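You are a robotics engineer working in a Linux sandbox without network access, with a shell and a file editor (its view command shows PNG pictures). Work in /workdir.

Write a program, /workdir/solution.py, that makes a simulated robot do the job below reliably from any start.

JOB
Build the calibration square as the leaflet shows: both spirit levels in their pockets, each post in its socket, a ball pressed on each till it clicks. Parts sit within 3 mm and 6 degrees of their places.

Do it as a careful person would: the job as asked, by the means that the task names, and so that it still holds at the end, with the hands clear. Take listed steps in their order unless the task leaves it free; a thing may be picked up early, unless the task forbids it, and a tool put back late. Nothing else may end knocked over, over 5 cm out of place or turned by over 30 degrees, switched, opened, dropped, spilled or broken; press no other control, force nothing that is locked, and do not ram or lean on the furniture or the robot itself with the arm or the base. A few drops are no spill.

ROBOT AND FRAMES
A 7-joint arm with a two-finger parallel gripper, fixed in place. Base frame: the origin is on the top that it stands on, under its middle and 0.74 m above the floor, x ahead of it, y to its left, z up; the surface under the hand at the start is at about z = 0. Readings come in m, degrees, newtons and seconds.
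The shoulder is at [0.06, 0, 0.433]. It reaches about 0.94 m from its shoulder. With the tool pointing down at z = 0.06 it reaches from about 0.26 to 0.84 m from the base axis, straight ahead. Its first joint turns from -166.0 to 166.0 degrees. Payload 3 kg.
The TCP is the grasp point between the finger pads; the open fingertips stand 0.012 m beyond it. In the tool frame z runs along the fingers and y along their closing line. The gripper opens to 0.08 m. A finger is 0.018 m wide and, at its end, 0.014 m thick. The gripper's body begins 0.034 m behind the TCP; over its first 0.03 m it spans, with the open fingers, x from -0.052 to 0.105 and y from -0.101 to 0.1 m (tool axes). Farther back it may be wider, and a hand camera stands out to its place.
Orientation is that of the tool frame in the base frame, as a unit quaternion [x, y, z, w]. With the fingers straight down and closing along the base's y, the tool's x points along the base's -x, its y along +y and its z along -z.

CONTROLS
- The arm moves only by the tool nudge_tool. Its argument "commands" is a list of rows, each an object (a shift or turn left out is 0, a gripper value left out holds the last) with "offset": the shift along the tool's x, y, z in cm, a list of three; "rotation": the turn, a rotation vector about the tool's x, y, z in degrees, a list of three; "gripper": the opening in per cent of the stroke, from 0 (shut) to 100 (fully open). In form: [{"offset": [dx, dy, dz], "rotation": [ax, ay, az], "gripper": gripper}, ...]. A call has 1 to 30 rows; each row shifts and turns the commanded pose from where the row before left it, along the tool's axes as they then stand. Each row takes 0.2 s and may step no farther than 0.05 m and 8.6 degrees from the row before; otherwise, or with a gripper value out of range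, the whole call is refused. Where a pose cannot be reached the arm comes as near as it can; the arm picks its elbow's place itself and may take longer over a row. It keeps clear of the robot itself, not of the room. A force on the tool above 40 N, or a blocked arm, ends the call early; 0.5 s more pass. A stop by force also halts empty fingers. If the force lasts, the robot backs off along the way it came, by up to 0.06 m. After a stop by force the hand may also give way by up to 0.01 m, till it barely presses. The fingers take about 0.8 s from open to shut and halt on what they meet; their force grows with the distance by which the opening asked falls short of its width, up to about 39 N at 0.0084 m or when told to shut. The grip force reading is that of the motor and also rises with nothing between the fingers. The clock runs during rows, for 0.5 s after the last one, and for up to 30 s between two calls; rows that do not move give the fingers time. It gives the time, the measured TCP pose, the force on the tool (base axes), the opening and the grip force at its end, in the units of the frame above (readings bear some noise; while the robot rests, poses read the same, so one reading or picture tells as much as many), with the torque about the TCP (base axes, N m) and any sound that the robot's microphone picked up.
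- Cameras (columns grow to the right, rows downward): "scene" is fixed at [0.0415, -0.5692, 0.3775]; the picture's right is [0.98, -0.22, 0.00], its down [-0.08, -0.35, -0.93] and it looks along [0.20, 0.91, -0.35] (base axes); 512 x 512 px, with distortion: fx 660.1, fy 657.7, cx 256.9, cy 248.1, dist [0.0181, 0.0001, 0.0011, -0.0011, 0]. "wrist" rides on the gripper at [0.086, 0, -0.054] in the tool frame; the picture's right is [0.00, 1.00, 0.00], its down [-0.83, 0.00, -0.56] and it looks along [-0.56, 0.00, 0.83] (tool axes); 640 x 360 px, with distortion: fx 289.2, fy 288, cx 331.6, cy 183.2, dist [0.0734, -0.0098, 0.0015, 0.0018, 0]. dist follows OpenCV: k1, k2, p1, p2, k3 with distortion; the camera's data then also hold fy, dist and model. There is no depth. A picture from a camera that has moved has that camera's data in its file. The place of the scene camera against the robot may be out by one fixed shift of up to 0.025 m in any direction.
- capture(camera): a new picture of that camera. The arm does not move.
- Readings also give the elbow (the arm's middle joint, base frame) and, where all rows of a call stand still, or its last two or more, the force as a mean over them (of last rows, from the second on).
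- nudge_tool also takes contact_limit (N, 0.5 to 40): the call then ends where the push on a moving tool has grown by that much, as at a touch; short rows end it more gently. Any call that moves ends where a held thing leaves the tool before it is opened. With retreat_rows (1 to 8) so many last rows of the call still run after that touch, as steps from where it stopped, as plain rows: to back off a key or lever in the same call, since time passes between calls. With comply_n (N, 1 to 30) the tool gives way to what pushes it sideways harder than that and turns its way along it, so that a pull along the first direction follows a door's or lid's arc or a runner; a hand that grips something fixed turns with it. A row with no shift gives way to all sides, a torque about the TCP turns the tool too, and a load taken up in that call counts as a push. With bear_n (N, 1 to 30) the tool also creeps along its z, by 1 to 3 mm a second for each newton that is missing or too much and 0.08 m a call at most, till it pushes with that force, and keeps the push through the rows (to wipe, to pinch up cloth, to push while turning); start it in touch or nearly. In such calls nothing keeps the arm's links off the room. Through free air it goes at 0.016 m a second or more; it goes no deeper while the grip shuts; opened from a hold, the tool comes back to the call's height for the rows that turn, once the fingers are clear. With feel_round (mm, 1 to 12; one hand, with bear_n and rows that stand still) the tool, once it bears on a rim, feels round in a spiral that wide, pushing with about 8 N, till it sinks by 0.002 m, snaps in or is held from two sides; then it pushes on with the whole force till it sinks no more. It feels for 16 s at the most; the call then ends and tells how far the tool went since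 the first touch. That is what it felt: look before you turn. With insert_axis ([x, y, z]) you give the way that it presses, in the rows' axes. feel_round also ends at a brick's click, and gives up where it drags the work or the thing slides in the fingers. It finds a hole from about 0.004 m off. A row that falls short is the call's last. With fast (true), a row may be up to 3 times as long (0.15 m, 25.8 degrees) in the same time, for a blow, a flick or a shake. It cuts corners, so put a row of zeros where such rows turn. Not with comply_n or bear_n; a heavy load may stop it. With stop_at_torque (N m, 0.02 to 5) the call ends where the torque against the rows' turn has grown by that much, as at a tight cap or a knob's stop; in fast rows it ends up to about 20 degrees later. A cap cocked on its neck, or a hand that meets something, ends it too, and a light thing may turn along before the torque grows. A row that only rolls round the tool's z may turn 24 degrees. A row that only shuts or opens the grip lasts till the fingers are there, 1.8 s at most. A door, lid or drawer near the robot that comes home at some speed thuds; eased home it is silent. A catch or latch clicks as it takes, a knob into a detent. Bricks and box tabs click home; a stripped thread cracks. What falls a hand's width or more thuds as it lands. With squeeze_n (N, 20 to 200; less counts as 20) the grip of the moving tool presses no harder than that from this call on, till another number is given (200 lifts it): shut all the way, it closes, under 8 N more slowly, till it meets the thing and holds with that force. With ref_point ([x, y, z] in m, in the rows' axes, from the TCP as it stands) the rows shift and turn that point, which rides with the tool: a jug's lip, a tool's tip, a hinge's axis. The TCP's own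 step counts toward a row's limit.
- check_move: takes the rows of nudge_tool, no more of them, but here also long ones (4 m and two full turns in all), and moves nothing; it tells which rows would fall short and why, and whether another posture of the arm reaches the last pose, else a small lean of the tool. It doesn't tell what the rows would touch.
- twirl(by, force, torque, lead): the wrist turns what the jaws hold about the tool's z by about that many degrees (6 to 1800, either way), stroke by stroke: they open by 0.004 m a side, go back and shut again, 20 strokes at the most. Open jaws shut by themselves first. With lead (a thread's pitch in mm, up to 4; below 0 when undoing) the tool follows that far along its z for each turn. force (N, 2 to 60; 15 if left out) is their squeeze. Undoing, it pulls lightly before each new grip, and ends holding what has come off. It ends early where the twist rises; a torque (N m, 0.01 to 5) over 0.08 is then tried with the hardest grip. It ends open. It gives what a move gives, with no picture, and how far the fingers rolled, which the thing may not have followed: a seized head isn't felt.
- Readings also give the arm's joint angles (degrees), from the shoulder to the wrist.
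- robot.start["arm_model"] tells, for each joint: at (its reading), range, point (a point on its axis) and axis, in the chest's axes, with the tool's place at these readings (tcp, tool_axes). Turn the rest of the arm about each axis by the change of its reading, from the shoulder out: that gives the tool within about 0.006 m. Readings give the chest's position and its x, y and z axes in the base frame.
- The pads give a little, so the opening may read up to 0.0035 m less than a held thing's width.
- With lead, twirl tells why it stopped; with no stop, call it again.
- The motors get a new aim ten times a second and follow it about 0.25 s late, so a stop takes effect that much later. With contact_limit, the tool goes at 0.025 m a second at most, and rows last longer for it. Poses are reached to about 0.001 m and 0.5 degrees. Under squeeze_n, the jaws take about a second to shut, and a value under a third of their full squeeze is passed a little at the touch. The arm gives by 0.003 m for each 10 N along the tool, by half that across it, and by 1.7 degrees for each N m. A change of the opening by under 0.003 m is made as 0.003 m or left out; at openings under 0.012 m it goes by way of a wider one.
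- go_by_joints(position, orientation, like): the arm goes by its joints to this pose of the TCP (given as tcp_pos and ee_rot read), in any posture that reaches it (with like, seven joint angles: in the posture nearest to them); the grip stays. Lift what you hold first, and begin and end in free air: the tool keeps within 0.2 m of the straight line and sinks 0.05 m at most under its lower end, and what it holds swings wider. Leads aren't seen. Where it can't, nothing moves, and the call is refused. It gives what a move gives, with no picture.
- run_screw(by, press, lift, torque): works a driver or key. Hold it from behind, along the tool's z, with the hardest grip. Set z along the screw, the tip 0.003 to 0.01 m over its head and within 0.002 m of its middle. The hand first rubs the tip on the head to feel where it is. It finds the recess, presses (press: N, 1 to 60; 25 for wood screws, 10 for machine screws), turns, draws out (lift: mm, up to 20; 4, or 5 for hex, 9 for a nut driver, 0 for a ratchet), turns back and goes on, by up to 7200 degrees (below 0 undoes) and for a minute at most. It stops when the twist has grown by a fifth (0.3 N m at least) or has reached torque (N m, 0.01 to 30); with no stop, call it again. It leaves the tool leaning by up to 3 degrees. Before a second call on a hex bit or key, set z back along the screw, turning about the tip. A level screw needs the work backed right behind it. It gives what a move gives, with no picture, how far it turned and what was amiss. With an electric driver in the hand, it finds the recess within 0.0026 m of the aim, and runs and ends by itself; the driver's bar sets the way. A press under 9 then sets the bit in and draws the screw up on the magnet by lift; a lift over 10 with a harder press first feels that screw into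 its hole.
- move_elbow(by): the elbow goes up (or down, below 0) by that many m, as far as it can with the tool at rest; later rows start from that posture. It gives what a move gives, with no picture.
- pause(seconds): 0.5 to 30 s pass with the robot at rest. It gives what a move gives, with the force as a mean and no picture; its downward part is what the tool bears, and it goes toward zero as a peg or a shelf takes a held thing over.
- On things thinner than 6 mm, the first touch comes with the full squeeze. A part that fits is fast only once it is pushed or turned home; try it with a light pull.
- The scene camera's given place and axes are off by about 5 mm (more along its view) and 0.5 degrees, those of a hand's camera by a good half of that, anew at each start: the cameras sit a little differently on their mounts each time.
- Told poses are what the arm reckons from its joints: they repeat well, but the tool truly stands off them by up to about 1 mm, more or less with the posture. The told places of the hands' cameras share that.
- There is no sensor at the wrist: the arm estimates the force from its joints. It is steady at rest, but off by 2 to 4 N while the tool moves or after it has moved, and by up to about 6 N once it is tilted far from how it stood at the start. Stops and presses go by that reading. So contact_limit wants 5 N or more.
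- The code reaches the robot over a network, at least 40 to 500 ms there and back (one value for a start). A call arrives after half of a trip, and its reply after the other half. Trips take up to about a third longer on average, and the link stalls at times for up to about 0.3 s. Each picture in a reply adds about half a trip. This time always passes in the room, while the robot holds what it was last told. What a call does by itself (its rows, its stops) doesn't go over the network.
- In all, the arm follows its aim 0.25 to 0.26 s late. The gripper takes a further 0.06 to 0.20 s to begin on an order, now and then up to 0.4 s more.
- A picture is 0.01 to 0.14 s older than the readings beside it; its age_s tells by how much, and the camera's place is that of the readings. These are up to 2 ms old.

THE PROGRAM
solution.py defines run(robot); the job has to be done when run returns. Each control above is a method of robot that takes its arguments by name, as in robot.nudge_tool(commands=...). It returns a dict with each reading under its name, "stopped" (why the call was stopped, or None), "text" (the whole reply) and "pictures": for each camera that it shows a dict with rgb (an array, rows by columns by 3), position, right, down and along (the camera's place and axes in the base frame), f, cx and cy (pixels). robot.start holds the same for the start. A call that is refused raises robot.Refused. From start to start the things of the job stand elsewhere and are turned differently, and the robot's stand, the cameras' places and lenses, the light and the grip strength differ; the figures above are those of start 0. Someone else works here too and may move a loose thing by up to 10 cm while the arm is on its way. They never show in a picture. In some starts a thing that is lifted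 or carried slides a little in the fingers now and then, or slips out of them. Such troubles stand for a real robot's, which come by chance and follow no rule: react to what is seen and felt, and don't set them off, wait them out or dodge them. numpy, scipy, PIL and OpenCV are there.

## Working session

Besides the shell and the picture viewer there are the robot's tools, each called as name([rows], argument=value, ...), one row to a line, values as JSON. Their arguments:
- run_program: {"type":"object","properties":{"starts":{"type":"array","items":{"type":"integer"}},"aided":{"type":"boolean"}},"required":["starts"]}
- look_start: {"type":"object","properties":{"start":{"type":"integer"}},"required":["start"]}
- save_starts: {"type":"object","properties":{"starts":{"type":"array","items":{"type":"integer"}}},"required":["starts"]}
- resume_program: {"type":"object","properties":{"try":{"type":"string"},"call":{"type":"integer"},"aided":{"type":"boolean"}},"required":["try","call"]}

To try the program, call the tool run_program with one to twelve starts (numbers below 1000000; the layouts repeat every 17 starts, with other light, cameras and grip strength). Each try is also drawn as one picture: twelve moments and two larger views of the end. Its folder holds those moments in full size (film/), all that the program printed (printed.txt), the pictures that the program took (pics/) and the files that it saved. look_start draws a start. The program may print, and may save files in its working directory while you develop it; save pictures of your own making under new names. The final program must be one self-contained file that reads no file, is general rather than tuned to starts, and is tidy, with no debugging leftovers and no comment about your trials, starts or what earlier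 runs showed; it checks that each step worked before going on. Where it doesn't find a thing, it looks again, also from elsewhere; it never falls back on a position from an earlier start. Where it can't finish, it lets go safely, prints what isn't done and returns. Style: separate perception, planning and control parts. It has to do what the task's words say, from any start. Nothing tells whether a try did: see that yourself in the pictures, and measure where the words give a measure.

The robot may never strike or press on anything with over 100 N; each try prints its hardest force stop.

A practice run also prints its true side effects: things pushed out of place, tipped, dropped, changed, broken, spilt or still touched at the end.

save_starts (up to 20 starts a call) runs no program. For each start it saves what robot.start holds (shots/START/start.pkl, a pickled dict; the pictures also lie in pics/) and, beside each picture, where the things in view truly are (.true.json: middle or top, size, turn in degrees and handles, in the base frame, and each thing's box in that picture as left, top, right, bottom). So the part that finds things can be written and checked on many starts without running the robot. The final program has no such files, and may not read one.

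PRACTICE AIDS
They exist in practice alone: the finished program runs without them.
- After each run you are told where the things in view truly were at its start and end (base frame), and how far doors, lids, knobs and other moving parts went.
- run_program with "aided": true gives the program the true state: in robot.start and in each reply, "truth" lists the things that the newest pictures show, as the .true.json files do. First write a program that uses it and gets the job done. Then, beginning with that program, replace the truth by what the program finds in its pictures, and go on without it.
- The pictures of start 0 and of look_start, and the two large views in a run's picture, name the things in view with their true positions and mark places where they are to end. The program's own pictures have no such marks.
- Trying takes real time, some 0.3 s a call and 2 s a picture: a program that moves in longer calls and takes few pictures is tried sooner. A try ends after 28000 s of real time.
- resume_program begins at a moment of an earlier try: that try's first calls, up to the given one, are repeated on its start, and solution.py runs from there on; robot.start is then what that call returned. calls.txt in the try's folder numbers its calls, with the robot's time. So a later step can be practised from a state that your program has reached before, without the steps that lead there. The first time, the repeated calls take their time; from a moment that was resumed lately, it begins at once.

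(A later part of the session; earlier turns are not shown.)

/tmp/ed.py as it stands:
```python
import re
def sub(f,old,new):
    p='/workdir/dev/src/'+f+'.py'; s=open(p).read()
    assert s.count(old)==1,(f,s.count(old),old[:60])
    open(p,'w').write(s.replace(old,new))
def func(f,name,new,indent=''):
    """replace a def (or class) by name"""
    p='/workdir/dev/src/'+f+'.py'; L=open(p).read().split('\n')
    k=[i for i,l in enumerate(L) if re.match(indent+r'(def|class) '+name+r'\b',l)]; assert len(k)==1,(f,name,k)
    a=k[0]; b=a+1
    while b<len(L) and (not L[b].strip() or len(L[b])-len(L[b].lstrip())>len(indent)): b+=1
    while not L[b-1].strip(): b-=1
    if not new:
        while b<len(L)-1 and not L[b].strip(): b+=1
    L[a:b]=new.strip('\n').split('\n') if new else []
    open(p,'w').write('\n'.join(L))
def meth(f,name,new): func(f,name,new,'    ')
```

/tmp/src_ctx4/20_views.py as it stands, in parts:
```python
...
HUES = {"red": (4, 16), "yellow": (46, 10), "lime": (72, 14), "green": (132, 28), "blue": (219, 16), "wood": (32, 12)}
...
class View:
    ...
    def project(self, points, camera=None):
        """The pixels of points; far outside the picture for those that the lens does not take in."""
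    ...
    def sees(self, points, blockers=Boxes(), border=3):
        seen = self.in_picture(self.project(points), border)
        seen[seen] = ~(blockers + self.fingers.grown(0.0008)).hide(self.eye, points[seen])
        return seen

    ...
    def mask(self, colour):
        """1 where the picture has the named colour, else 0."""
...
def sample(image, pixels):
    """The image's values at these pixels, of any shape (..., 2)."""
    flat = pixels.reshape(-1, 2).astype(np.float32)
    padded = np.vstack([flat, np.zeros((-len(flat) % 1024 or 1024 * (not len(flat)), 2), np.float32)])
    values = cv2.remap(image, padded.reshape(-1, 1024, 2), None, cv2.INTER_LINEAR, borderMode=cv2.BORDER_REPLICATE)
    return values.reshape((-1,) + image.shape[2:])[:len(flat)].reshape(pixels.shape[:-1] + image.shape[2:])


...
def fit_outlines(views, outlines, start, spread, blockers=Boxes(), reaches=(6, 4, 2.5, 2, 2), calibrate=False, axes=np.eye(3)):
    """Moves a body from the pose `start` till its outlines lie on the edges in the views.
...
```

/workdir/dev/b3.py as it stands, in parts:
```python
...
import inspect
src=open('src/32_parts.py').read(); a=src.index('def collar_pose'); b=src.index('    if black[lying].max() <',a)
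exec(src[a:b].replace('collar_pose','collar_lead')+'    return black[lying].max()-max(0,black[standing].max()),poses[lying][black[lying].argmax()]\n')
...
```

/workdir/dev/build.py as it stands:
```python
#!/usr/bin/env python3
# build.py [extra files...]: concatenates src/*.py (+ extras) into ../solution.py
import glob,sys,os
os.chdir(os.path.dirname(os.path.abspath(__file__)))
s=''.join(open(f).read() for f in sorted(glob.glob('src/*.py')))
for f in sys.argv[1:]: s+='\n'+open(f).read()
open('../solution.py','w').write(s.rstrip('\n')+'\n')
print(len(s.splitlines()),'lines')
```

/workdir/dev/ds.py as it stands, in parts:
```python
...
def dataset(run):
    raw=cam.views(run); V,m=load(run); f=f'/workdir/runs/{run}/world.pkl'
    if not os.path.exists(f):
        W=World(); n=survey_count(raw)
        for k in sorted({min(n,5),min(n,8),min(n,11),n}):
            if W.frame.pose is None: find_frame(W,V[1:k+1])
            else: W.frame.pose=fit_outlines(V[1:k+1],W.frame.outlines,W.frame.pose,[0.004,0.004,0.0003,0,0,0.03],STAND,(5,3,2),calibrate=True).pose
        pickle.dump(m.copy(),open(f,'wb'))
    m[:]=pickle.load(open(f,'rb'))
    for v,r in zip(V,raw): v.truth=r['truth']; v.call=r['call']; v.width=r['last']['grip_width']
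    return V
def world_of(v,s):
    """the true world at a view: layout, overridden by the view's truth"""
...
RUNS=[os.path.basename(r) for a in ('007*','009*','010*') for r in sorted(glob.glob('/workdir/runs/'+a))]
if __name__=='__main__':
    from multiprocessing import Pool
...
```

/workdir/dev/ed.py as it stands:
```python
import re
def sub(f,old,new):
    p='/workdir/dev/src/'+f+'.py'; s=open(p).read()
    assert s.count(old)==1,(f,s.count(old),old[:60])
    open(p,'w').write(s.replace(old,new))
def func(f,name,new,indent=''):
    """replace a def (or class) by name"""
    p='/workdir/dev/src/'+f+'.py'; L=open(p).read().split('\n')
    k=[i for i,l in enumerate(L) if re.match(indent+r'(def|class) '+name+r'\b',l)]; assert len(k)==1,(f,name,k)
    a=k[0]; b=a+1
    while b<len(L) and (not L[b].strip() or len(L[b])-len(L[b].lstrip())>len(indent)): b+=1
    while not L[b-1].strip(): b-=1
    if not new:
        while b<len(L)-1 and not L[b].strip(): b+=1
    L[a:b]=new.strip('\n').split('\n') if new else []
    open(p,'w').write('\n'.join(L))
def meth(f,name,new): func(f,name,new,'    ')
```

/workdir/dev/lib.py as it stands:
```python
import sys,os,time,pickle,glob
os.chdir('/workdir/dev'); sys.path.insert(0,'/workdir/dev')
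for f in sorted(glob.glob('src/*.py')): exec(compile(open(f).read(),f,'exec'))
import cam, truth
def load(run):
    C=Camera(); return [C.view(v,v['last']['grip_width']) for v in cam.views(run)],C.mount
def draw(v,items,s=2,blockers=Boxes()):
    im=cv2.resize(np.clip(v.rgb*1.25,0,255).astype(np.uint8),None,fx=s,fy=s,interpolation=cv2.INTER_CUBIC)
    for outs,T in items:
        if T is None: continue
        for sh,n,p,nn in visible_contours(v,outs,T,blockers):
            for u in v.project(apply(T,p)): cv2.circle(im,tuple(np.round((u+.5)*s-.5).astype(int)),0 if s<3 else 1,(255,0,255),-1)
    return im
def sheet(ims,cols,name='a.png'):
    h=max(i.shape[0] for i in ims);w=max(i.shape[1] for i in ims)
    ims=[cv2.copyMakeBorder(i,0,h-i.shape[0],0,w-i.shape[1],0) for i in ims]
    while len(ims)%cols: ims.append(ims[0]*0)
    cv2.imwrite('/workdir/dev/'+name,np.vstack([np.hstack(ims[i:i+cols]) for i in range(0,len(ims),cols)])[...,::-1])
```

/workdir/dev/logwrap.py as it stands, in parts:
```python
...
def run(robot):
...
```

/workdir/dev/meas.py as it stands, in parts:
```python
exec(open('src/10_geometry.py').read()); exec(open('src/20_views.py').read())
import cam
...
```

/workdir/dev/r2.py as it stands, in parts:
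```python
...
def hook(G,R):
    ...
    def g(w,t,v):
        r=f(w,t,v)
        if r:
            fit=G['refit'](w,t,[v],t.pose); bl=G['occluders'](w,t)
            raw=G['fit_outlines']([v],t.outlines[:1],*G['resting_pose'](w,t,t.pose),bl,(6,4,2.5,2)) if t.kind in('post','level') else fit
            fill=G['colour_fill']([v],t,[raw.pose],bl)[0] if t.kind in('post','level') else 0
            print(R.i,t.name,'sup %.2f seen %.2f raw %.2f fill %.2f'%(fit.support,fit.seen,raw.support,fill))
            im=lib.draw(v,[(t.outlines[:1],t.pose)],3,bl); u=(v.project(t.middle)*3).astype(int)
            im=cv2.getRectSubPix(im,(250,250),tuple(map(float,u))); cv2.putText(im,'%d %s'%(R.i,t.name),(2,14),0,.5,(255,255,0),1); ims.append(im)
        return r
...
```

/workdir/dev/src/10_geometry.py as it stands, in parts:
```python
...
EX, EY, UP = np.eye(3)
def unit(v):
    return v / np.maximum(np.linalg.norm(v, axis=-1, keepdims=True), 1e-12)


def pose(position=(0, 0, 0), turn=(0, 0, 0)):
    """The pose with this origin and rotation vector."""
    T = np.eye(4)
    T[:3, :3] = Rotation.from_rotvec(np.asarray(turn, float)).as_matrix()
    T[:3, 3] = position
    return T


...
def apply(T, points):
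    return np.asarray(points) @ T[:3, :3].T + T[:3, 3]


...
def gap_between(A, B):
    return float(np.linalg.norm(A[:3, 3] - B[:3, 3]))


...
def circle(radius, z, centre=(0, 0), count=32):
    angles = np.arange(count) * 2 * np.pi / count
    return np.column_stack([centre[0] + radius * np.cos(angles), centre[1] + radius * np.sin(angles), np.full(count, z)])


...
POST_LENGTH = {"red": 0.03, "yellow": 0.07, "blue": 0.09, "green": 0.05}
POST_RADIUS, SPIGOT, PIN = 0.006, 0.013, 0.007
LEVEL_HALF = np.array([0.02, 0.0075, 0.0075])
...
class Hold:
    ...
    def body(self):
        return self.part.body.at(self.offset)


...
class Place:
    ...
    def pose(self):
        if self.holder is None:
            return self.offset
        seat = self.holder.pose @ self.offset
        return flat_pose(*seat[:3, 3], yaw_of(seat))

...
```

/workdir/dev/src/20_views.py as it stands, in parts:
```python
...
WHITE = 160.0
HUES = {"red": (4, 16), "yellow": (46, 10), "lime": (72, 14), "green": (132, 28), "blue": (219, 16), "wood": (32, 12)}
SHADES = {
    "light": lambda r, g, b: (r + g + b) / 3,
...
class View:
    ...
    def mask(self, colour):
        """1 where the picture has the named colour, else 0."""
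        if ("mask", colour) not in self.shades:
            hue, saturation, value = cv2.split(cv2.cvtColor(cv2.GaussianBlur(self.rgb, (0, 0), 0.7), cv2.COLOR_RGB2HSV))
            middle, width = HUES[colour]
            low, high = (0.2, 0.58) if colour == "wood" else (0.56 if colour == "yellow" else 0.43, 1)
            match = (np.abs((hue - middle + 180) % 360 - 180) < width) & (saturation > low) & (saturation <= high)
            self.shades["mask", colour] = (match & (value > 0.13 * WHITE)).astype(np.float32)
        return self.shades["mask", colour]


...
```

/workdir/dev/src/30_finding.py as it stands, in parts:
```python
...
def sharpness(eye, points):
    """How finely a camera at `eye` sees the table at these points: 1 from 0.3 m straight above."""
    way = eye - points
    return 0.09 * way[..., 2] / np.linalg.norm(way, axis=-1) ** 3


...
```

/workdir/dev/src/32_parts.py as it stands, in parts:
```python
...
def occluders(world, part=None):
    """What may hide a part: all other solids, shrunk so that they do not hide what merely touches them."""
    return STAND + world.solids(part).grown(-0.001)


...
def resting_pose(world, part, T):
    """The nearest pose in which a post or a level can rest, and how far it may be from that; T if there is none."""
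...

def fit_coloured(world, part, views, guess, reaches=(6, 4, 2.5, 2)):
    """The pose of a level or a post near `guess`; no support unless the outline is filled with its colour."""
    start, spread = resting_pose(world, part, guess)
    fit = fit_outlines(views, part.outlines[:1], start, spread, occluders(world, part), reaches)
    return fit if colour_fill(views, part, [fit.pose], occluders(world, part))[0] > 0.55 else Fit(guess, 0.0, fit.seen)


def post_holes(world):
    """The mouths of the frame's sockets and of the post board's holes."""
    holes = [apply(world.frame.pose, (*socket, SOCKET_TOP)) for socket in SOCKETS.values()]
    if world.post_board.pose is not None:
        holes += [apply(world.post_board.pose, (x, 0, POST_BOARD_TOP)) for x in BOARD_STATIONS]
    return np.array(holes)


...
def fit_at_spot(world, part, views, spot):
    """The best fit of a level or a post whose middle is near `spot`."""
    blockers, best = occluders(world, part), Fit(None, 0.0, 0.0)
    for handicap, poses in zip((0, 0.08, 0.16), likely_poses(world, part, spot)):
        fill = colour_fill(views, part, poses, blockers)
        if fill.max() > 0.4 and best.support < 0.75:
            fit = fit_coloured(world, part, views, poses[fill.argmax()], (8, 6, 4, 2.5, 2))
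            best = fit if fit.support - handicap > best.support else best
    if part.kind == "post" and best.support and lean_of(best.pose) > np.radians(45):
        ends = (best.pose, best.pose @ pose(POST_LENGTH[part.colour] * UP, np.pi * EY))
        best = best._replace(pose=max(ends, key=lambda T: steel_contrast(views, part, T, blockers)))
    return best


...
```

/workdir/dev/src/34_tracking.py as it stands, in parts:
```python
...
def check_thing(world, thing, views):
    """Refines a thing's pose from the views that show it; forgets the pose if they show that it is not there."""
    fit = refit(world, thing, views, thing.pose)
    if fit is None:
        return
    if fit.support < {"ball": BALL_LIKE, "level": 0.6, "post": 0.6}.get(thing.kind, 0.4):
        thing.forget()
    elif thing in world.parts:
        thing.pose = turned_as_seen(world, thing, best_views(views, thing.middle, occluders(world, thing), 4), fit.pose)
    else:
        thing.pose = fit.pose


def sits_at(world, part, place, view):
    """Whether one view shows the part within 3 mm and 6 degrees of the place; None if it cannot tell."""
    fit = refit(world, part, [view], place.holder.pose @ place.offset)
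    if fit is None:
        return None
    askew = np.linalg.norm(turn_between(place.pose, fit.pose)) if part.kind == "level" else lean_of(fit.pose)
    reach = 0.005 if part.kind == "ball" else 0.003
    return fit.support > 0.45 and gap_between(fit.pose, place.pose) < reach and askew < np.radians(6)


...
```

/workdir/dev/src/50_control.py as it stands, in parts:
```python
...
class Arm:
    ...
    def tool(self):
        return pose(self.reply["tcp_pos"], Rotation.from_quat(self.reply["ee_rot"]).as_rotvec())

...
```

View /workdir/dev/a.png

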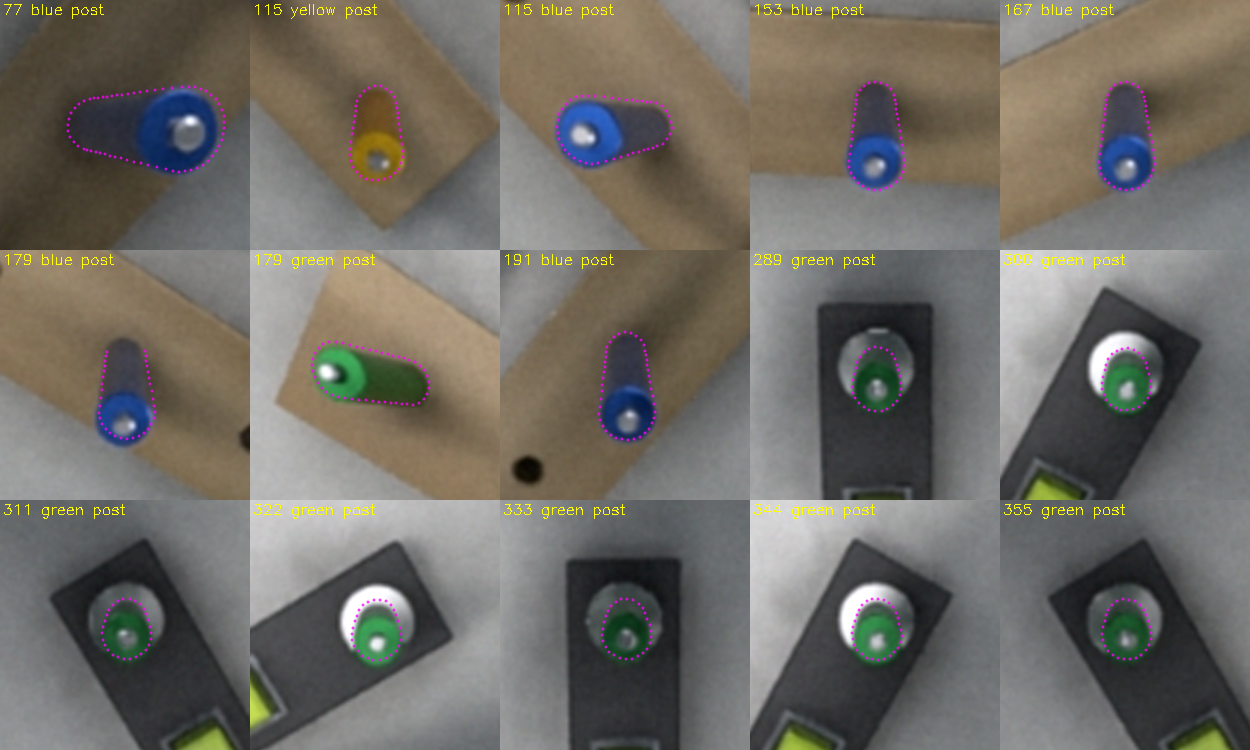

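View /workdir/dev/b.png

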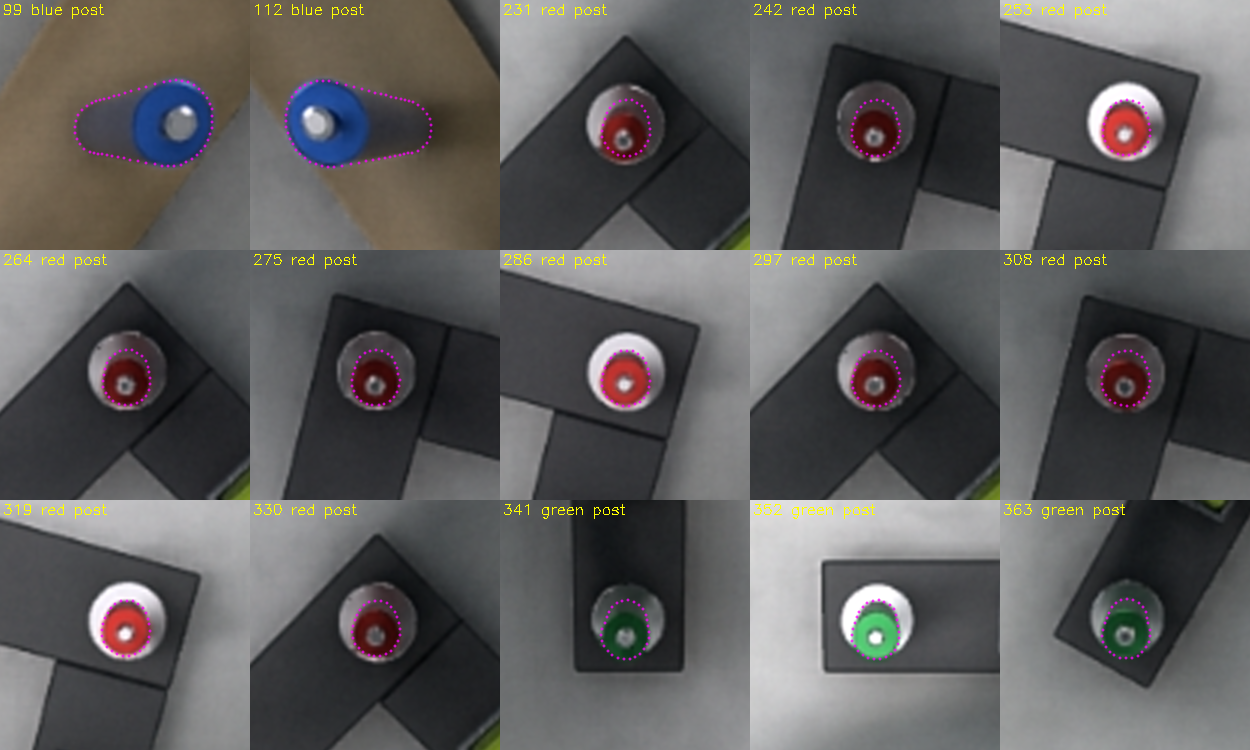

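```bash
cd /workdir/dev; python - <<'EOF'
from ed import *
func('32_parts','colour_fill','''
def painted_surface(part):
    """Points on the coloured faces of a level or a post, and their normals, each as long as its patch is large."""
    if part.kind == "level":
        normals = np.repeat([EY, -EY, UP, -UP], 6, axis=0)
        return LEVEL_HALF[1] * normals + np.tile([-0.017, -0.012, -0.007, 0.007, 0.012, 0.017], 4)[:, None] * EX, normals
    length, round_ = POST_LENGTH[part.colour], circle(1.0, 0, count=6)
    points = [POST_RADIUS * round_ + share * length * UP for share in (0.1, 0.3, 0.5, 0.7, 0.9)] + [0.0042 * round_ + length * UP]
    return np.vstack(points), np.vstack(5 * [round_ * length / 0.013] + [np.tile(UP, (6, 1))])


def colour_fill(views, part, poses, blockers):
    """For each pose, the share of the part that shows its colour. Faces seen at a slant count little, for they mirror the room."""
    poses = np.asarray(poses)
    points, normals = (vectors @ np.swapaxes(poses[:, :3, :3], 1, 2) for vectors in painted_surface(part))
    points += poses[:, None, :3, 3]
    hits = seen = 0.0
    for view in views:
        weight = np.maximum((unit(normals) * unit(view.eye - points)).sum(2), 0) ** 3 * np.linalg.norm(normals, axis=2)
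        weight[weight > 0] *= view.sees(points[weight > 0], blockers)
        hits = hits + (weight * sample(view.mask(part.colour), view.project(points))).sum(1)
        seen = seen + weight.sum(1)
    return hits / (seen + 0.1)
''')
EOF
cat > p1.py <<'EOF'
# single-view support and fill of true and absent levels and posts
from ds import *
def job(run):
    s=int(run.split('start')[1]); V=dataset(run); out=[]; state=None; rng=np.random.default_rng(0)
    for v in V:
        W=world_of(v,s)
        if W.frame.pose is None or W.post_board.pose is None: continue
        for p in W.levels+list(W.posts.values()):
            if p.pose is None or (v.width<.02 and np.linalg.norm(p.middle-v.tool[:3,3])<.05): continue
            bl=occluders(W,p)
            if sharpness(v.eye,p.middle)<.4: continue
            alt=[pose(h) for h in post_holes(W)] if p.kind=='post' else [pl.pose for pl in W.places[:2]]
            alt=[T for T in alt if all(q.pose is None or gap_between(q.pose,T)>.02 for q in W.parts)]
            for tf,T in [(True,p.pose)]+[(False,T) for T in alt[:0] or ([alt[rng.integers(len(alt))]] if alt and v.width>.02 else [])]:
                m=apply(T,p.body.poses[0,:3,3])
                if not v.sees(m[None],bl,8)[0] or sharpness(v.eye,m)<.4: continue
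                f=fit_outlines([v],p.outlines[:1],*resting_pose(W,p,T),bl,(6,4,2.5,2)); fill=colour_fill([v],p,[f.pose],bl)[0]
                u=v.project(m); im=cv2.resize(cv2.getRectSubPix(draw(v,[(p.outlines[:1],f.pose)],2,bl),(128,128),tuple(map(float,2*u))),(128,128))
                cv2.putText(im,'%s:%d %s'%(run[9:],v.call,p.colour),(1,10),0,.38,(255,255,0),1);cv2.putText(im,'s%.2f f%.2f v%.1f'%(f.support,fill,f.seen),(1,22),0,.38,(255,255,0),1)
                if f.seen>.35: out.append((tf,p.kind,f.support,fill,im,gap_between(f.pose,T)))
    return out
if __name__=='__main__':
    from multiprocessing import Pool
    R=sum(Pool(2).map(job,sys.argv[1:] or RUNS[4:-2]+['015_start11','015_start12']),[]); ims=[]
    for kind in ('post','level'):
        for tf in (True,False):
            r=[x for x in R if x[0]==tf and x[1]==kind]; q=[0,1,5,50] if tf else [50,95,99,100]
            print(kind,tf,len(r),'sup',np.percentile([x[2] for x in r],q).round(2),'fill',np.percentile([x[3] for x in r],q).round(2),'gap',np.percentile([x[5]*1e3 for x in r],[50,90,99]).round(1))
            if tf: ims+=[x[4] for x in sorted(r,key=lambda x:x[3])[:10]]+[x[4] for x in sorted(r,key=lambda x:x[2])[:10]]
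    sheet(ims,10)
EOF
sed -i 's/find_frame(W,V\[1:k+1\])/find_frame(W,V[1:k+1],True)/' ds.py; OMP_NUM_THREADS=1 python p1.py
```

```text
post True 708 sup [0.36 0.58 0.71 0.96] fill [0.12 0.42 0.61 0.85] gap [1.3 2.2 3. ]
post False 91 sup [0.   0.21 0.32 0.5 ] fill [0.   0.   0.02 0.06] gap [0.6 3.3 5. ]
level True 371 sup [0.7  0.87 0.96 1.  ] fill [0.   0.   0.16 0.98] gap [1.4 2.1 2.9]
level False 16 sup [0.14 0.91 0.98 1.  ] fill [0. 0. 0. 0.] gap [1.9 3.9 5.2]
```

View /workdir/dev/a.png

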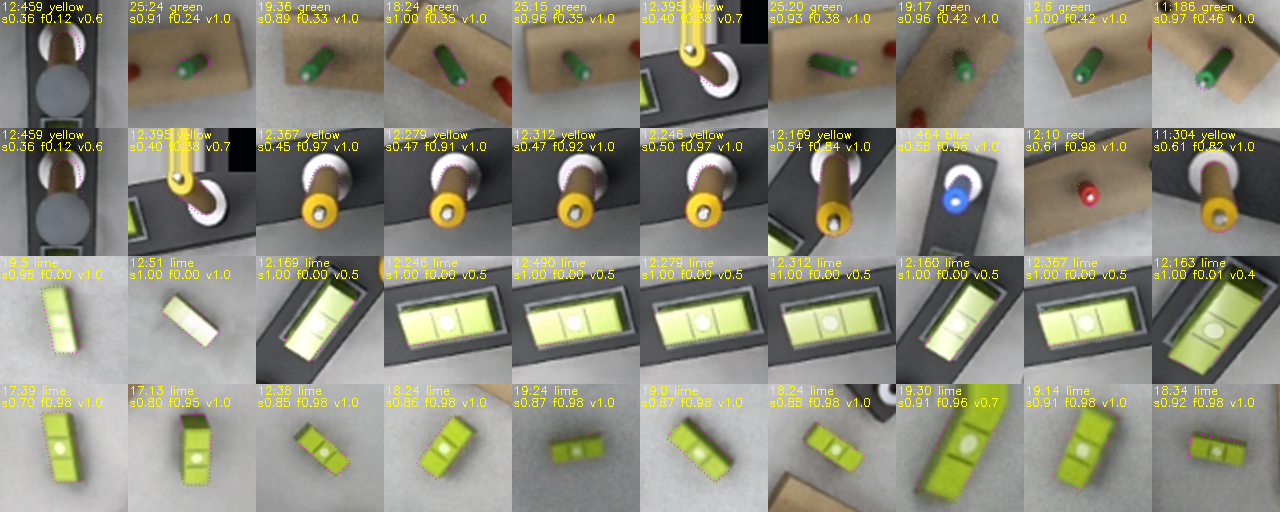

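```bash
cd /workdir/dev; python - <<'EOF'
from ed import *
sub('20_views','''HUES = {"red": (4, 16), "yellow": (46, 10), "lime": (72, 14), "green": (132, 28), "blue": (219, 16), "wood": (32, 12)}
''','''# The least and the most hue, in degrees, and saturation of each colour.
COLOURS = {"red": (-12, 20, 0.43, 1), "yellow": (36, 56, 0.56, 1), "lime": (58, 86, 0.17, 1), "green": (95, 160, 0.4, 1),
           "blue": (203, 235, 0.43, 1), "wood": (20, 44, 0.2, 0.58)}
''')
sub('20_views','''            middle, width = HUES[colour]
            low, high = (0.2, 0.58) if colour == "wood" else (0.56 if colour == "yellow" else 0.43, 1)
            match = (np.abs((hue - middle + 180) % 360 - 180) < width) & (saturation > low) & (saturation <= high)
''','''            first, last, palest, deepest = COLOURS[colour]
            match = ((hue - first) % 360 < last - first) & (saturation > palest) & (saturation <= deepest)
''')
sub('32_parts','''    hits = seen = 0.0
    for view in views:
        weight = np''','''    hits, seen = 0.15, 0.5
    for view in views:
        weight = np''')
sub('32_parts','hits / (seen + 0.1)','hits / seen')
sub('32_parts','''def fit_coloured(world, part, views, guess, reaches=(6, 4, 2.5, 2)):''','''def fit_coloured(world, part, views, guess, reaches=(6, 4, 2.5, 2), least_fill=0.2):''')
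sub('32_parts','occluders(world, part))[0] > 0.55 else','occluders(world, part))[0] > least_fill else')
sub('32_parts','(8, 6, 4, 2.5, 2))\n            best','(8, 6, 4, 2.5, 2), 0.5)\n            best')
sub('34_tracking','return fit.support > 0.45 and','return fit.support > 0.35 and')
sub('34_tracking','"level": 0.6, "post": 0.6}','"level": 0.6, "post": 0.5}')
EOF
sed -i 's/^            if tf: ims+=.*/            ims+=[x[4] for x in sorted(r,key=lambda x:x[3]*(1 if tf else -1))[:10]]\n            if not tf: ims+=[x[4] for x in sorted(r,key=lambda x:-x[2])[:10]]/' p1.py; OMP_NUM_THREADS=1 python p1.py; cut -c1-150 ../runs/015_start11/trace.txt | grep -v "sits_at.*None\|SETBACK\|is_gone" | grep "ball\|_insert\|feel\|sits" | tail -75 | awk '{k=$2" "$3" "$4" "$5" "$6" "$7" "$8" "$9; if(k!=p)print; p=k}' | tail -50
```

```text
post True 708 sup [0.36 0.58 0.71 0.96] fill [0.26 0.48 0.61 0.83] gap [1.3 2.2 3. ]
post False 91 sup [0.   0.21 0.32 0.5 ] fill [0.02 0.03 0.04 0.08] gap [0.6 3.3 5. ]
level True 371 sup [0.7  0.87 0.96 1.  ] fill [0.18 0.5  0.73 0.93] gap [1.4 2.1 2.9]
level False 16 sup [0.14 0.91 0.98 1.  ] fill [0.03 0.07 0.08 0.09] gap [1.9 3.9 5.2]
 308 sits_at the yellow post False 
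 319 sits_at the level in the short arm False 
 319 sits_at the green post False 
 330 sits_at the level in the short arm False 
 330 sits_at the green post False 
 352 sits_at the level in the short arm False 
 352 sits_at the yellow post False 
 352 sits_at the green post False 
 363 sits_at the level in the short arm False 
 363 sits_at the green post False 
 374 sits_at the level in the long arm False 
 374 sits_at the green post False 
 396 sits_at the level in the short arm False 
 396 sits_at the yellow post False 
 396 sits_at the green post False 
 407 sits_at the level in the short arm False 
 407 sits_at the yellow post False 
 413 sits_at the level in the short arm False 
 413 sits_at the yellow post False 
 421 sits_at the level in the short arm False 
 421 sits_at the yellow post False 
 430 sits_at the level in the short arm False 
 430 sits_at the yellow post False 
 438 sits_at the level in the short arm False 
 438 sits_at the yellow post False 
 446 sits_at the level in the short arm False 
 446 sits_at the yellow post False 
 455 _insert off [ 0.3  0.7 -0.3] F [-1.4  1.3  0.1] 
 457 put done ball c0.5 at [0.544 0.253 0.017] yaw -150 tilt 20 open 26 rise 20 -> a free spot on the table 
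 473 sits_at the level in the short arm False 
 473 sits_at the blue post False 
 479 sits_at the level in the short arm False 
 479 sits_at the blue post False 
 486 plan_pick ball c0.0 at [0.544 0.252 0.015] yaw 15 tilt 0 open 27 rise 0 -> None 
 491 track ball n1 sup 0.72 seen 1.00 d [-2. -1.  0.] turn [0. 0. 0.] 
 493 track ball n2 sup 0.67 seen 1.00 d [ 1.4  1.6 -0. ] turn [0. 0. 0.] 
 495 track ball n3 sup 0.65 seen 1.00 d [ 0.2 -0.2  0. ] turn [0. 0. 0.] 
 509 sits_at the level in the short arm False 
 526 _insert off [0.4 1.7 1.7] F [-1.6  2.  15.9] 
 529 put done ball c0.1 at [0.392 0.129 0.116] yaw -75 tilt 3 open 26 rise 3 -> the ball on the yellow post 
 529 plan_pick ball c0.0 at [0.689 0.351 0.014] yaw 150 tilt 0 open 27 rise 0 -> None 
 534 track ball n1 sup 0.68 seen 1.00 d [ 0. -1.  0.] turn [0. 0. 0.] 
 536 track ball n2 sup 0.61 seen 1.00 d [ 0.6 -0.1  0.3] turn [0. 0. 0.] 
 538 track ball n3 sup 0.62 seen 1.00 d [-0.5 -0.   0.5] turn [0. 0. 0.] 
 554 _insert off [1.7 0.8 1.5] F [-0.5  2.  12.6] 
 557 put done ball c0.0 at [0.518 0.022 0.135] yaw -165 tilt 0 open 26 rise 0 -> the ball on the blue post 
```

View /workdir/dev/a.png

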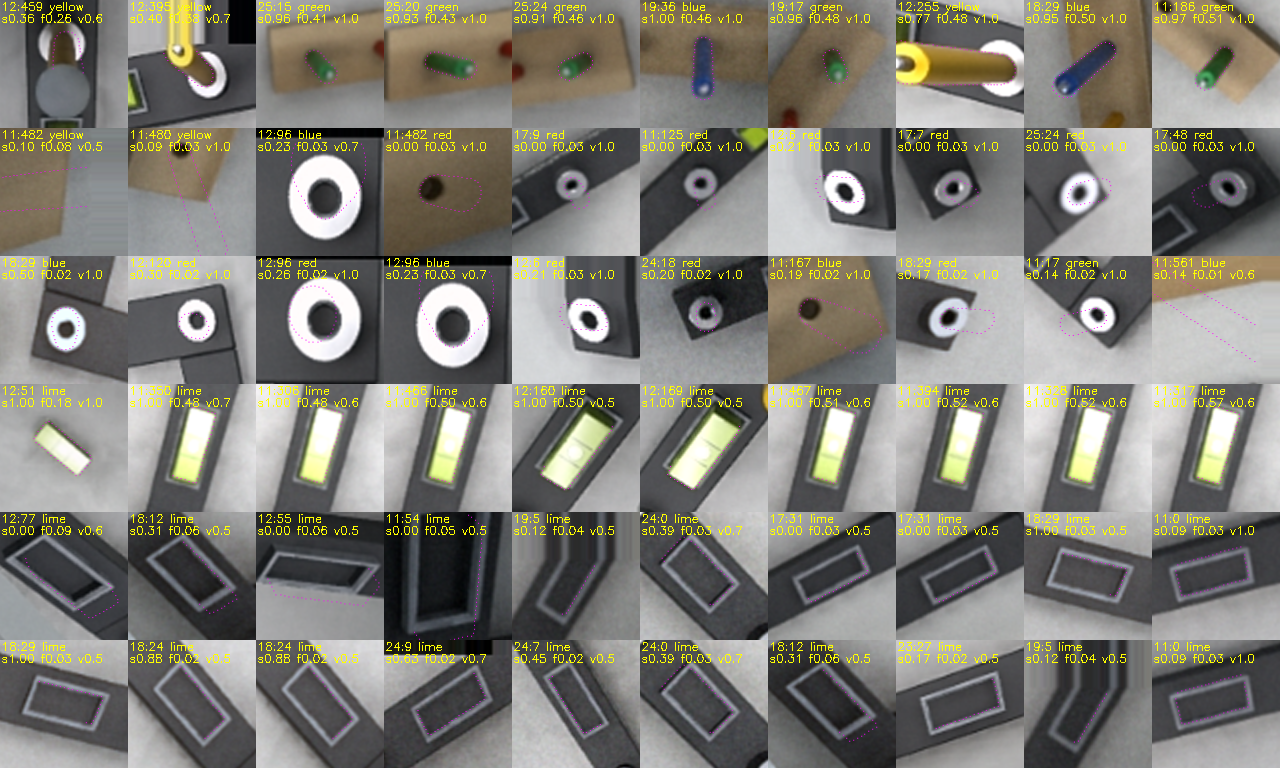

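```bash
cd /workdir/dev; python calls.py 015_start11 516 527 545 555 | cut -c1-220; grep -n "_insert\|feel" ../runs/015_start1[12]/trace.txt | cut -c1-110
```

```text
516 go_by_joints  tcp [389.8 136.3 240.5] F [-1.1, 0.0, 0.6] w 0.0175 t 855.7  
517 capture tool [390.24 135.52 240.51]
518 check_move every row is in reach
519 nudge_tool 6 rows sum [  0.38  -2.87 -82.4 ] lim 10.0 grip None tcp [390.5 133.2 158.5] F [-0.6, 0.8, 0.8] w 0.0175 t 860.3  
520 capture tool [390.7  132.31 158.31]
521 nudge_tool 2 rows sum [ -0.03  -1.54 -27.64] lim 10.0 grip None tcp [390.2 132.1 130.9] F [1.0, 2.6, 1.1] w 0.0175 t 862.5  
522 capture tool [390.47 131.05 130.66]
523 nudge_tool 9 rows sum [  0.22   0.14 -16.95] lim 6.0 grip None tcp [390.9 132.4 119.1] F [0.4, 2.1, 1.0] w 0.0175 t 865.4 stopped in row 9: the force on the tool changed by as much as was asked; the commanded pose no
524 nudge_tool 1 rows sum [ 0.03 -0.08 -1.99] lim None grip None tcp [391.1 132.7 118.7] F [0.4, 1.7, 5.4] w 0.0175 t 866.2  
525 nudge_tool 1 rows sum [ 0.03 -0.07 -1.99] lim None grip None tcp [391.6 132.1 118.1] F [0.3, 2.4, 9.6] w 0.0175 t 867.1  
526 nudge_tool 1 rows sum [ 0.02 -0.07 -1.99] lim None grip None tcp [391.  132.9 117.4] F [-1.6, 2.0, 15.9] w 0.0175 t 868.0  ['heard: snap']
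527 nudge_tool 1 rows sum [0. 0. 0.] lim None grip 32.49999999999999 tcp [390.9 133.  117.5] F [0.8, 0.8, 0.3] w 0.0265 t 870.1  

545 capture tool [518.89  22.28 260.02]
546 check_move every row is in reach
547 nudge_tool 6 rows sum [  0.63   0.57 -82.36] lim 10.0 grip None tcp [520.   24.4 178.1] F [-0.5, 1.6, 2.6] w 0.0173 t 903.5  
548 capture tool [520.    23.9  177.85]
549 nudge_tool 2 rows sum [ -0.63  -0.52 -28.04] lim 10.0 grip None tcp [518.7  23.1 149.9] F [-2.0, 2.9, 1.7] w 0.0173 t 905.8  
550 capture tool [518.78  22.67 149.9 ]
551 nudge_tool 9 rows sum [  0.57   0.57 -16.8 ] lim 6.0 grip None tcp [520.2  24.  138.1] F [-0.5, 2.1, 2.4] w 0.0173 t 908.8 stopped in row 9: the force on the tool changed by as much as was asked; the commanded pose n
552 nudge_tool 1 rows sum [-0.03 -0.01 -2.  ] lim None grip None tcp [520.2  23.8 138. ] F [-0.1, 2.0, 4.9] w 0.0173 t 909.7  
553 nudge_tool 1 rows sum [-0.03 -0.01 -2.  ] lim None grip None tcp [520.7  24.4 137.8] F [-0.6, 1.7, 9.5] w 0.0173 t 910.6  
554 nudge_tool 1 rows sum [-0.03 -0.01 -2.  ] lim None grip None tcp [521.1  24.1 136.6] F [-0.5, 2.0, 12.6] w 0.0173 t 911.5  ['heard: snap']
555 nudge_tool 1 rows sum [0. 0. 0.] lim None grip 32.49999999999999 tcp [521.1  24.1 136.7] F [-0.6, 1.1, 1.1] w 0.0262 t 913.5  

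../runs/015_start11/trace.txt:16:  48 _insert off [-0.2  1.2  0.1] F [-1.5  1.4  2.2] 
../runs/015_start11/trace.txt:30:  70 _insert off [0.2 0.5 2.1] F [0.1 0.5 1.3] 
../runs/015_start11/trace.txt:55: 108 _insert off [-1.   0.6  0.8] F [-0.1  3.8  3.5] 
../runs/015_start11/trace.txt:83: 146 _insert off [0.2 1.2 0.9] F [-1.   0.3  1.7] 
../runs/015_start11/trace.txt:152: 221 _insert off [-0.4  0.6  1.1] F [-0.6  0.9  1.8] 
../runs/015_start11/trace.txt:166: 244 _insert off [-0.1  0.8  1.7] F [0.7 1.4 0.5] 
../runs/015_start11/trace.txt:180: 270 _insert off [0.7 1.  1.6] F [-1.6  1.8 15. ] 
../runs/015_start11/trace.txt:492: 455 _insert off [ 0.3  0.7 -0.3] F [-1.4  1.3  0.1] 
../runs/015_start11/trace.txt:582: 526 _insert off [0.4 1.7 1.7] F [-1.6  2.  15.9] 
../runs/015_start11/trace.txt:596: 554 _insert off [1.7 0.8 1.5] F [-0.5  2.  12.6] 
../runs/015_start12/trace.txt:19:  71 _insert off [ 1.2 -0.4 -0.6] F [-0.6  0.7  1.9] 
../runs/015_start12/trace.txt:33:  93 _insert off [ 0.8 -0.3 -0.4] F [0.5 1.1 0.7] 
../runs/015_start12/trace.txt:69: 141 _insert off [ 0.5 -0.3  1.1] F [-0.8  0.6  7.3] 
../runs/015_start12/trace.txt:83: 166 _insert off [ 1.3 -0.2  0.3] F [0.1 0.7 1.2] 
../runs/015_start12/trace.txt:97: 189 _insert off [ 0.2 -0.3  0.3] F [0.1 1.1 1. ] 
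../runs/015_start12/trace.txt:111: 212 _insert off [ 1.6 -0.5 -0.4] F [ 0.  -0.1  1.6] 
../runs/015_start12/trace.txt:449: 429 _insert off [ 1.3 -0.2  1. ] F [-2.1  0.4 13.5] 
../runs/015_start12/trace.txt:464: 456 _insert off [1.1 0.4 2.3] F [ 0.7 -0.2  8.3] 
../runs/015_start12/trace.txt:478: 483 _insert off [1.3 0.6 1.2] F [ 0.  -1.2 13.5] 
```

```bash
cd /workdir/dev; sed -i 's/least_fill=0.2/least_fill=0.14/' src/32_parts.py; python build.py logwrap.py
```

```text
2082 lines
```

run_program(starts=[0,1,2,3,4,5], aided=true)

```text
start 0: the program ran to its end; ended at 741 s after 427 calls; force stops 0; side effects: none; picture: runs/016_start0/film.png
truly, at the start (base frame, m): calibration frame middle [0.214, 0.32, 0.016], turned -150.0 degrees; spirit level middle [0.228, 0.13, 0.008], turned 123.0 degrees; red post middle [0.282, 0.583, 0.032], turned -110.0 degrees; yellow post middle [0.316, 0.677, 0.052], turned -110.0 degrees; green post middle [0.265, 0.536, 0.042], turned -110.0 degrees; blue post middle [0.299, 0.63, 0.062], turned -110.0 degrees; marker ball middle [0.344, -0.079, 0.01], turned 83.0 degrees; marker ball middle [0.27, -0.127, 0.01], turned -97.0 degrees; marker ball middle [0.207, -0.027, 0.01], turned -175.0 degrees; marker ball middle [0.374, 0.046, 0.01], turned 158.0 degrees; post board middle [0.291, 0.606, 0.01], turned -110.0 degrees
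truly, at the end (base frame, m): calibration frame middle [0.214, 0.32, 0.016], turned -150.0 degrees; spirit level middle [0.139, 0.355, 0.026], turned -150.0 degrees; red post middle [0.276, 0.434, 0.044], turned 101.0 degrees; yellow post middle [0.193, 0.386, 0.064], turned -110.0 degrees; green post middle [0.085, 0.324, 0.054], turned 87.0 degrees; blue post middle [0.343, 0.317, 0.074], turned -127.0 degrees; marker ball middle [0.085, 0.324, 0.092], turned -142.0 degrees; marker ball middle [0.193, 0.386, 0.112], turned -37.0 degrees; marker ball middle [0.343, 0.317, 0.132], turned -130.0 degrees; marker ball middle [0.276, 0.434, 0.072], turned 38.0 degrees; post board middle [0.291, 0.606, 0.01], turned -110.0 degrees
At the level in the short arm: the arm cannot go down here.
At the level in the short arm: the arm cannot go down here.
At the level in the short arm: the arm cannot go down here.
At the level in the short arm: the arm cannot go down here.
At the level in the short arm: the arm cannot go down here.
At the level in the short arm: the arm cannot go down here.
At the level in the short arm: the arm cannot go down here.
At the level in the short arm: the arm cannot go down here.
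At the level in the short arm: the arm cannot go down here.
At the level in the short arm: the arm cannot go down here.
At the ball on the blue post: there is no free route.
Not done: the level in the short arm.
real 911 s cpu 104 s calls 428

start 1: the program ran to its end; ended at 535 s after 331 calls; force stops 0; side effects: none; picture: runs/016_start1/film.png
truly, at the start (base frame, m): calibration frame middle [0.414, 0.106, 0.016], turned -104.0 degrees; spirit level middle [0.377, 0.28, 0.008], turned -3.0 degrees; spirit level middle [0.617, 0.376, 0.008], turned -102.0 degrees; red post middle [0.314, 0.332, 0.032], turned 2.0 degrees; yellow post middle [0.214, 0.329, 0.052], turned 2.0 degrees; green post middle [0.364, 0.334, 0.042], turned 2.0 degrees; blue post middle [0.264, 0.331, 0.062], turned 2.0 degrees; marker ball middle [0.766, 0.309, 0.022], turned -54.0 degrees; marker ball middle [0.799, 0.18, 0.01], turned 27.0 degrees; marker ball middle [0.542, 0.325, 0.01], turned 81.0 degrees; marker ball middle [0.618, 0.134, 0.01], turned -172.0 degrees; leaflet middle [0.413, 0.532, 0.133], turned 3.0 degrees; post board middle [0.289, 0.332, 0.01], turned 2.0 degrees
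truly, at the end (base frame, m): calibration frame middle [0.414, 0.106, 0.016], turned -104.0 degrees; spirit level middle [0.441, 0.213, 0.026], turned -14.0 degrees; spirit level middle [0.337, 0.076, 0.026], turned -104.0 degrees; red post middle [0.374, 0.229, 0.044], turned 5.0 degrees; yellow post middle [0.352, 0.137, 0.064], turned -165.0 degrees; green post middle [0.322, 0.015, 0.054], turned -27.0 degrees; blue post middle [0.505, 0.197, 0.074], turned -27.0 degrees; marker ball middle [0.505, 0.197, 0.132], turned 112.0 degrees; marker ball middle [0.374, 0.229, 0.072], turned -92.0 degrees; marker ball middle [0.352, 0.137, 0.112], turned 38.0 degrees; marker ball middle [0.322, 0.015, 0.092], turned 159.0 degrees; post board middle [0.288, 0.332, 0.01], turned 1.0 degrees
At the level in the short arm: things lie otherwise than planned.
At the red post: the red post slipped out of the fingers.
real 705 s cpu 67 s calls 332

start 2: the program ran to its end; ended at 720 s after 424 calls; force stops 0; side effects: none; picture: runs/016_start2/film.png
truly, at the start (base frame, m): calibration frame middle [0.357, 0.214, 0.016], turned -83.0 degrees; spirit level middle [0.519, 0.185, 0.008], turned 40.0 degrees; spirit level middle [0.672, 0.163, 0.008], turned 91.0 degrees; red post middle [0.136, 0.415, 0.032], turned -35.0 degrees; yellow post middle [0.054, 0.472, 0.052], turned -35.0 degrees; green post middle [0.177, 0.387, 0.042], turned -35.0 degrees; blue post middle [0.095, 0.444, 0.062], turned -35.0 degrees; marker ball middle [0.756, 0.175, 0.01], turned -37.0 degrees; marker ball middle [0.628, 0.118, 0.01], turned 165.0 degrees; marker ball middle [0.54, 0.117, 0.01], turned -43.0 degrees; marker ball middle [0.553, 0.379, 0.01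], turned 141.0 degrees; post board middle [0.115, 0.43, 0.01], turned -35.0 degrees
truly, at the end (base frame, m): calibration frame middle [0.357, 0.214, 0.016], turned -83.0 degrees; spirit level middle [0.344, 0.323, 0.026], turned -173.0 degrees; spirit level middle [0.296, 0.158, 0.026], turned 97.0 degrees; red post middle [0.276, 0.315, 0.044], turned -4.0 degrees; yellow post middle [0.288, 0.221, 0.064], turned -89.0 degrees; green post middle [0.303, 0.097, 0.054], turned -55.0 degrees; blue post middle [0.41, 0.331, 0.074], turned 90.0 degrees; marker ball middle [0.496, 0.214, 0.009], turned 112.0 degrees; marker ball middle [0.276, 0.315, 0.072], turned 166.0 degrees; marker ball middle [0.303, 0.097, 0.092], turned -6.0 degrees; marker ball middle [0.288, 0.221, 0.112], turned -121.0 degrees; post board middle [0.118, 0.428, 0.01], turned -35.0 degrees; leaflet middle [0.501, 0.524, 0.133], turned -4.0 degrees
At the level in the short arm: the spirit level is no longer where it was.
At the ball on the red post: the arm stopped on its way: the held thing left the tool; the commanded pose is now the measured one.
Backing off: the ball slipped out of the fingers.
At the ball on the green post: the ball did not go in.
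At the ball on the blue post: the ball is turned otherwise than it seemed.
At the ball on the blue post: the ball is turned otherwise than it seemed.
At the ball on the blue post: the ball is turned otherwise than it seemed.
At the ball on the blue post: the ball is turned otherwise than it seemed.
At the ball on the blue post: the ball is turned otherwise than it seemed.
At the ball on the blue post: the ball is turned otherwise than it seemed.
At the ball on the blue post: the ball is turned otherwise than it seemed.
At the ball on the blue post: the ball is turned otherwise than it seemed.
At the ball on the blue post: the ball is turned otherwise than it seemed.
Not done: the ball on the blue post.
real 926 s cpu 129 s calls 425

start 3: the program ran to its end; ended at 559 s after 299 calls; force stops 0; side effects: none; picture: runs/016_start3/film.png
truly, at the start (base frame, m): calibration frame middle [0.102, -0.267, 0.016], turned -163.0 degrees; spirit level middle [0.062, -0.704, 0.008], turned -143.0 degrees; spirit level middle [0.159, -0.63, 0.008], turned -110.0 degrees; red post middle [0.287, -0.028, 0.032], turned -122.0 degrees; yellow post middle [0.34, 0.057, 0.052], turned -122.0 degrees; green post middle [0.261, -0.07, 0.042], turned -122.0 degrees; blue post middle [0.314, 0.015, 0.062], turned -122.0 degrees; marker ball middle [0.322, -0.268, 0.01], turned 86.0 degrees; marker ball middle [0.245, -0.645, 0.01], turned -118.0 degrees; marker ball middle [0.251, -0.719, 0.01], turned -177.0 degrees; marker ball middle [0.375, -0.359, 0.01], turned -33.0 degrees; ball board middle [0.3, -0.61, 0.009], turned -90.0 degrees; leaflet middle [0.53, -0.289, 0.133], turned -88.0 degrees
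truly, at the end (base frame, m): calibration frame middle [0.102, -0.267, 0.016], turned -163.0 degrees; spirit level middle [0.207, -0.235, 0.026], turned -73.0 degrees; spirit level middle [0.036, -0.216, 0.026], turned 17.0 degrees; red post middle [0.187, -0.17, 0.044], turned -117.0 degrees; yellow post middle [0.096, -0.198, 0.064], turned 107.0 degrees; green post middle [-0.023, -0.235, 0.054], turned 154.0 degrees; blue post middle [0.227, -0.299, 0.074], turned 178.0 degrees; marker ball middle [0.187, -0.17, 0.072], turned 87.0 degrees; marker ball middle [-0.023, -0.235, 0.092], turned 64.0 degrees; marker ball middle [0.096, -0.198, 0.112], turned -69.0 degrees; marker ball middle [0.227, -0.299, 0.132], turned -15.0 degrees; leaflet middle [0.53, -0.289, 0.133], turned -88.0 degrees; post board middle [0.301, -0.006, 0.01], turned -122.0 degrees
At the yellow post: there is no free route.
real 710 s cpu 60 s calls 300

start 4: the program ran to its end; ended at 633 s after 376 calls; force stops 0; side effects: none; picture: runs/016_start4/film.png
truly, at the start (base frame, m): calibration frame middle [0.49, 0.286, 0.016], turned -105.0 degrees; spirit level middle [0.04, 0.327, 0.008], turned -44.0 degrees; spirit level middle [0.148, 0.306, 0.008], turned -172.0 degrees; red post middle [0.784, 0.273, 0.032], turned 148.0 degrees; yellow post middle [0.869, 0.22, 0.052], turned 148.0 degrees; green post middle [0.742, 0.299, 0.042], turned 148.0 degrees; blue post middle [0.827, 0.247, 0.062], turned 148.0 degrees; marker ball middle [0.297, 0.331, 0.01], turned 164.0 degrees; marker ball middle [0.283, 0.28, 0.01], turned 74.0 degrees; marker ball middle [0.117, 0.267, 0.01], turned 34.0 degrees; marker ball middle [0.271, 0.209, 0.01], turned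 -23.0 degrees; ball board middle [0.19, 0.15, 0.009], turned 180.0 degrees
truly, at the end (base frame, m): calibration frame middle [0.49, 0.286, 0.016], turned -105.0 degrees; spirit level middle [0.52, 0.392, 0.026], turned -15.0 degrees; spirit level middle [0.412, 0.258, 0.026], turned 75.0 degrees; red post middle [0.455, 0.41, 0.044], turned 12.0 degrees; yellow post middle [0.429, 0.319, 0.064], turned -3.0 degrees; green post middle [0.396, 0.198, 0.054], turned -2.0 degrees; blue post middle [0.585, 0.374, 0.074], turned -2.0 degrees; marker ball middle [0.396, 0.198, 0.092], turned -144.0 degrees; marker ball middle [0.455, 0.41, 0.072], turned -32.0 degrees; marker ball middle [0.585, 0.374, 0.132], turned -71.0 degrees; marker ball middle [0.429, 0.319, 0.112], turned -69.0 degrees; leaflet middle [0.59, -0.053, 0.133], turned 168.0 degrees; post board middle [0.805, 0.261, 0.01], turned 148.0 degrees
At the level in the long arm: the spirit level is not where it seemed to be.
At the ball on the red post: the arm stopped on its way: the held thing left the tool; the commanded pose is now the measured one.
Backing off: the ball slipped out of the fingers.
At the ball on the green post: the ball is no longer where it was.
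At the ball on the green post: the ball is no longer where it was.
real 816 s cpu 79 s calls 377

start 5: the program ran to its end; ended at 653 s after 357 calls; force stops 0; side effects: none; picture: runs/016_start5/film.png
truly, at the start (base frame, m): calibration frame middle [0.532, -0.18, 0.016], turned 98.0 degrees; spirit level middle [0.233, -0.23, 0.008], turned 38.0 degrees; spirit level middle [0.242, -0.117, 0.008], turned -135.0 degrees; red post middle [0.774, -0.187, 0.032], turned -155.0 degrees; yellow post middle [0.865, -0.145, 0.052], turned -155.0 degrees; green post middle [0.729, -0.208, 0.042], turned -155.0 degrees; blue post middle [0.82, -0.166, 0.062], turned -155.0 degrees; marker ball middle [0.103, -0.27, 0.01], turned 119.0 degrees; marker ball middle [0.183, -0.237, 0.01], turned -121.0 degrees; marker ball middle [0.363, -0.375, 0.009], turned -140.0 degrees; marker ball middle [0.133, -0.371, 0.01], turned -12.0 degrees; leaflet middle [0.52, -0.486, 0.133], turned 179.0 degrees; ball board middle [0.283, -0.324, 0.009], turned -175.0 degrees
truly, at the end (base frame, m): calibration frame middle [0.532, -0.18, 0.016], turned 98.0 degrees; spirit level middle [0.592, -0.123, 0.026], turned 98.0 degrees; spirit level middle [0.546, -0.289, 0.026], turned -172.0 degrees; red post middle [0.614, -0.28, 0.044], turned -13.0 degrees; yellow post middle [0.601, -0.186, 0.064], turned -12.0 degrees; green post middle [0.584, -0.062, 0.054], turned 168.0 degrees; blue post middle [0.48, -0.298, 0.074], turned 3.0 degrees; marker ball middle [0.584, -0.062, 0.092], turned 111.0 degrees; marker ball middle [0.601, -0.186, 0.112], turned -38.0 degrees; marker ball middle [0.363, -0.375, 0.009], turned -140.0 degrees; marker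 ball middle [0.614, -0.28, 0.072], turned 28.0 degrees; post board middle [0.797, -0.177, 0.01], turned -155.0 degrees
At the red post: the red post slipped out of the fingers.
At the ball on the red post: the ball is no longer where it was.
At the ball on the blue post: no part for it is in reach.
At the ball on the blue post: no part for it is in reach.
At the ball on the blue post: no part for it is in reach.
Not done: the ball on the blue post.
real 816 s cpu 71 s calls 358
```

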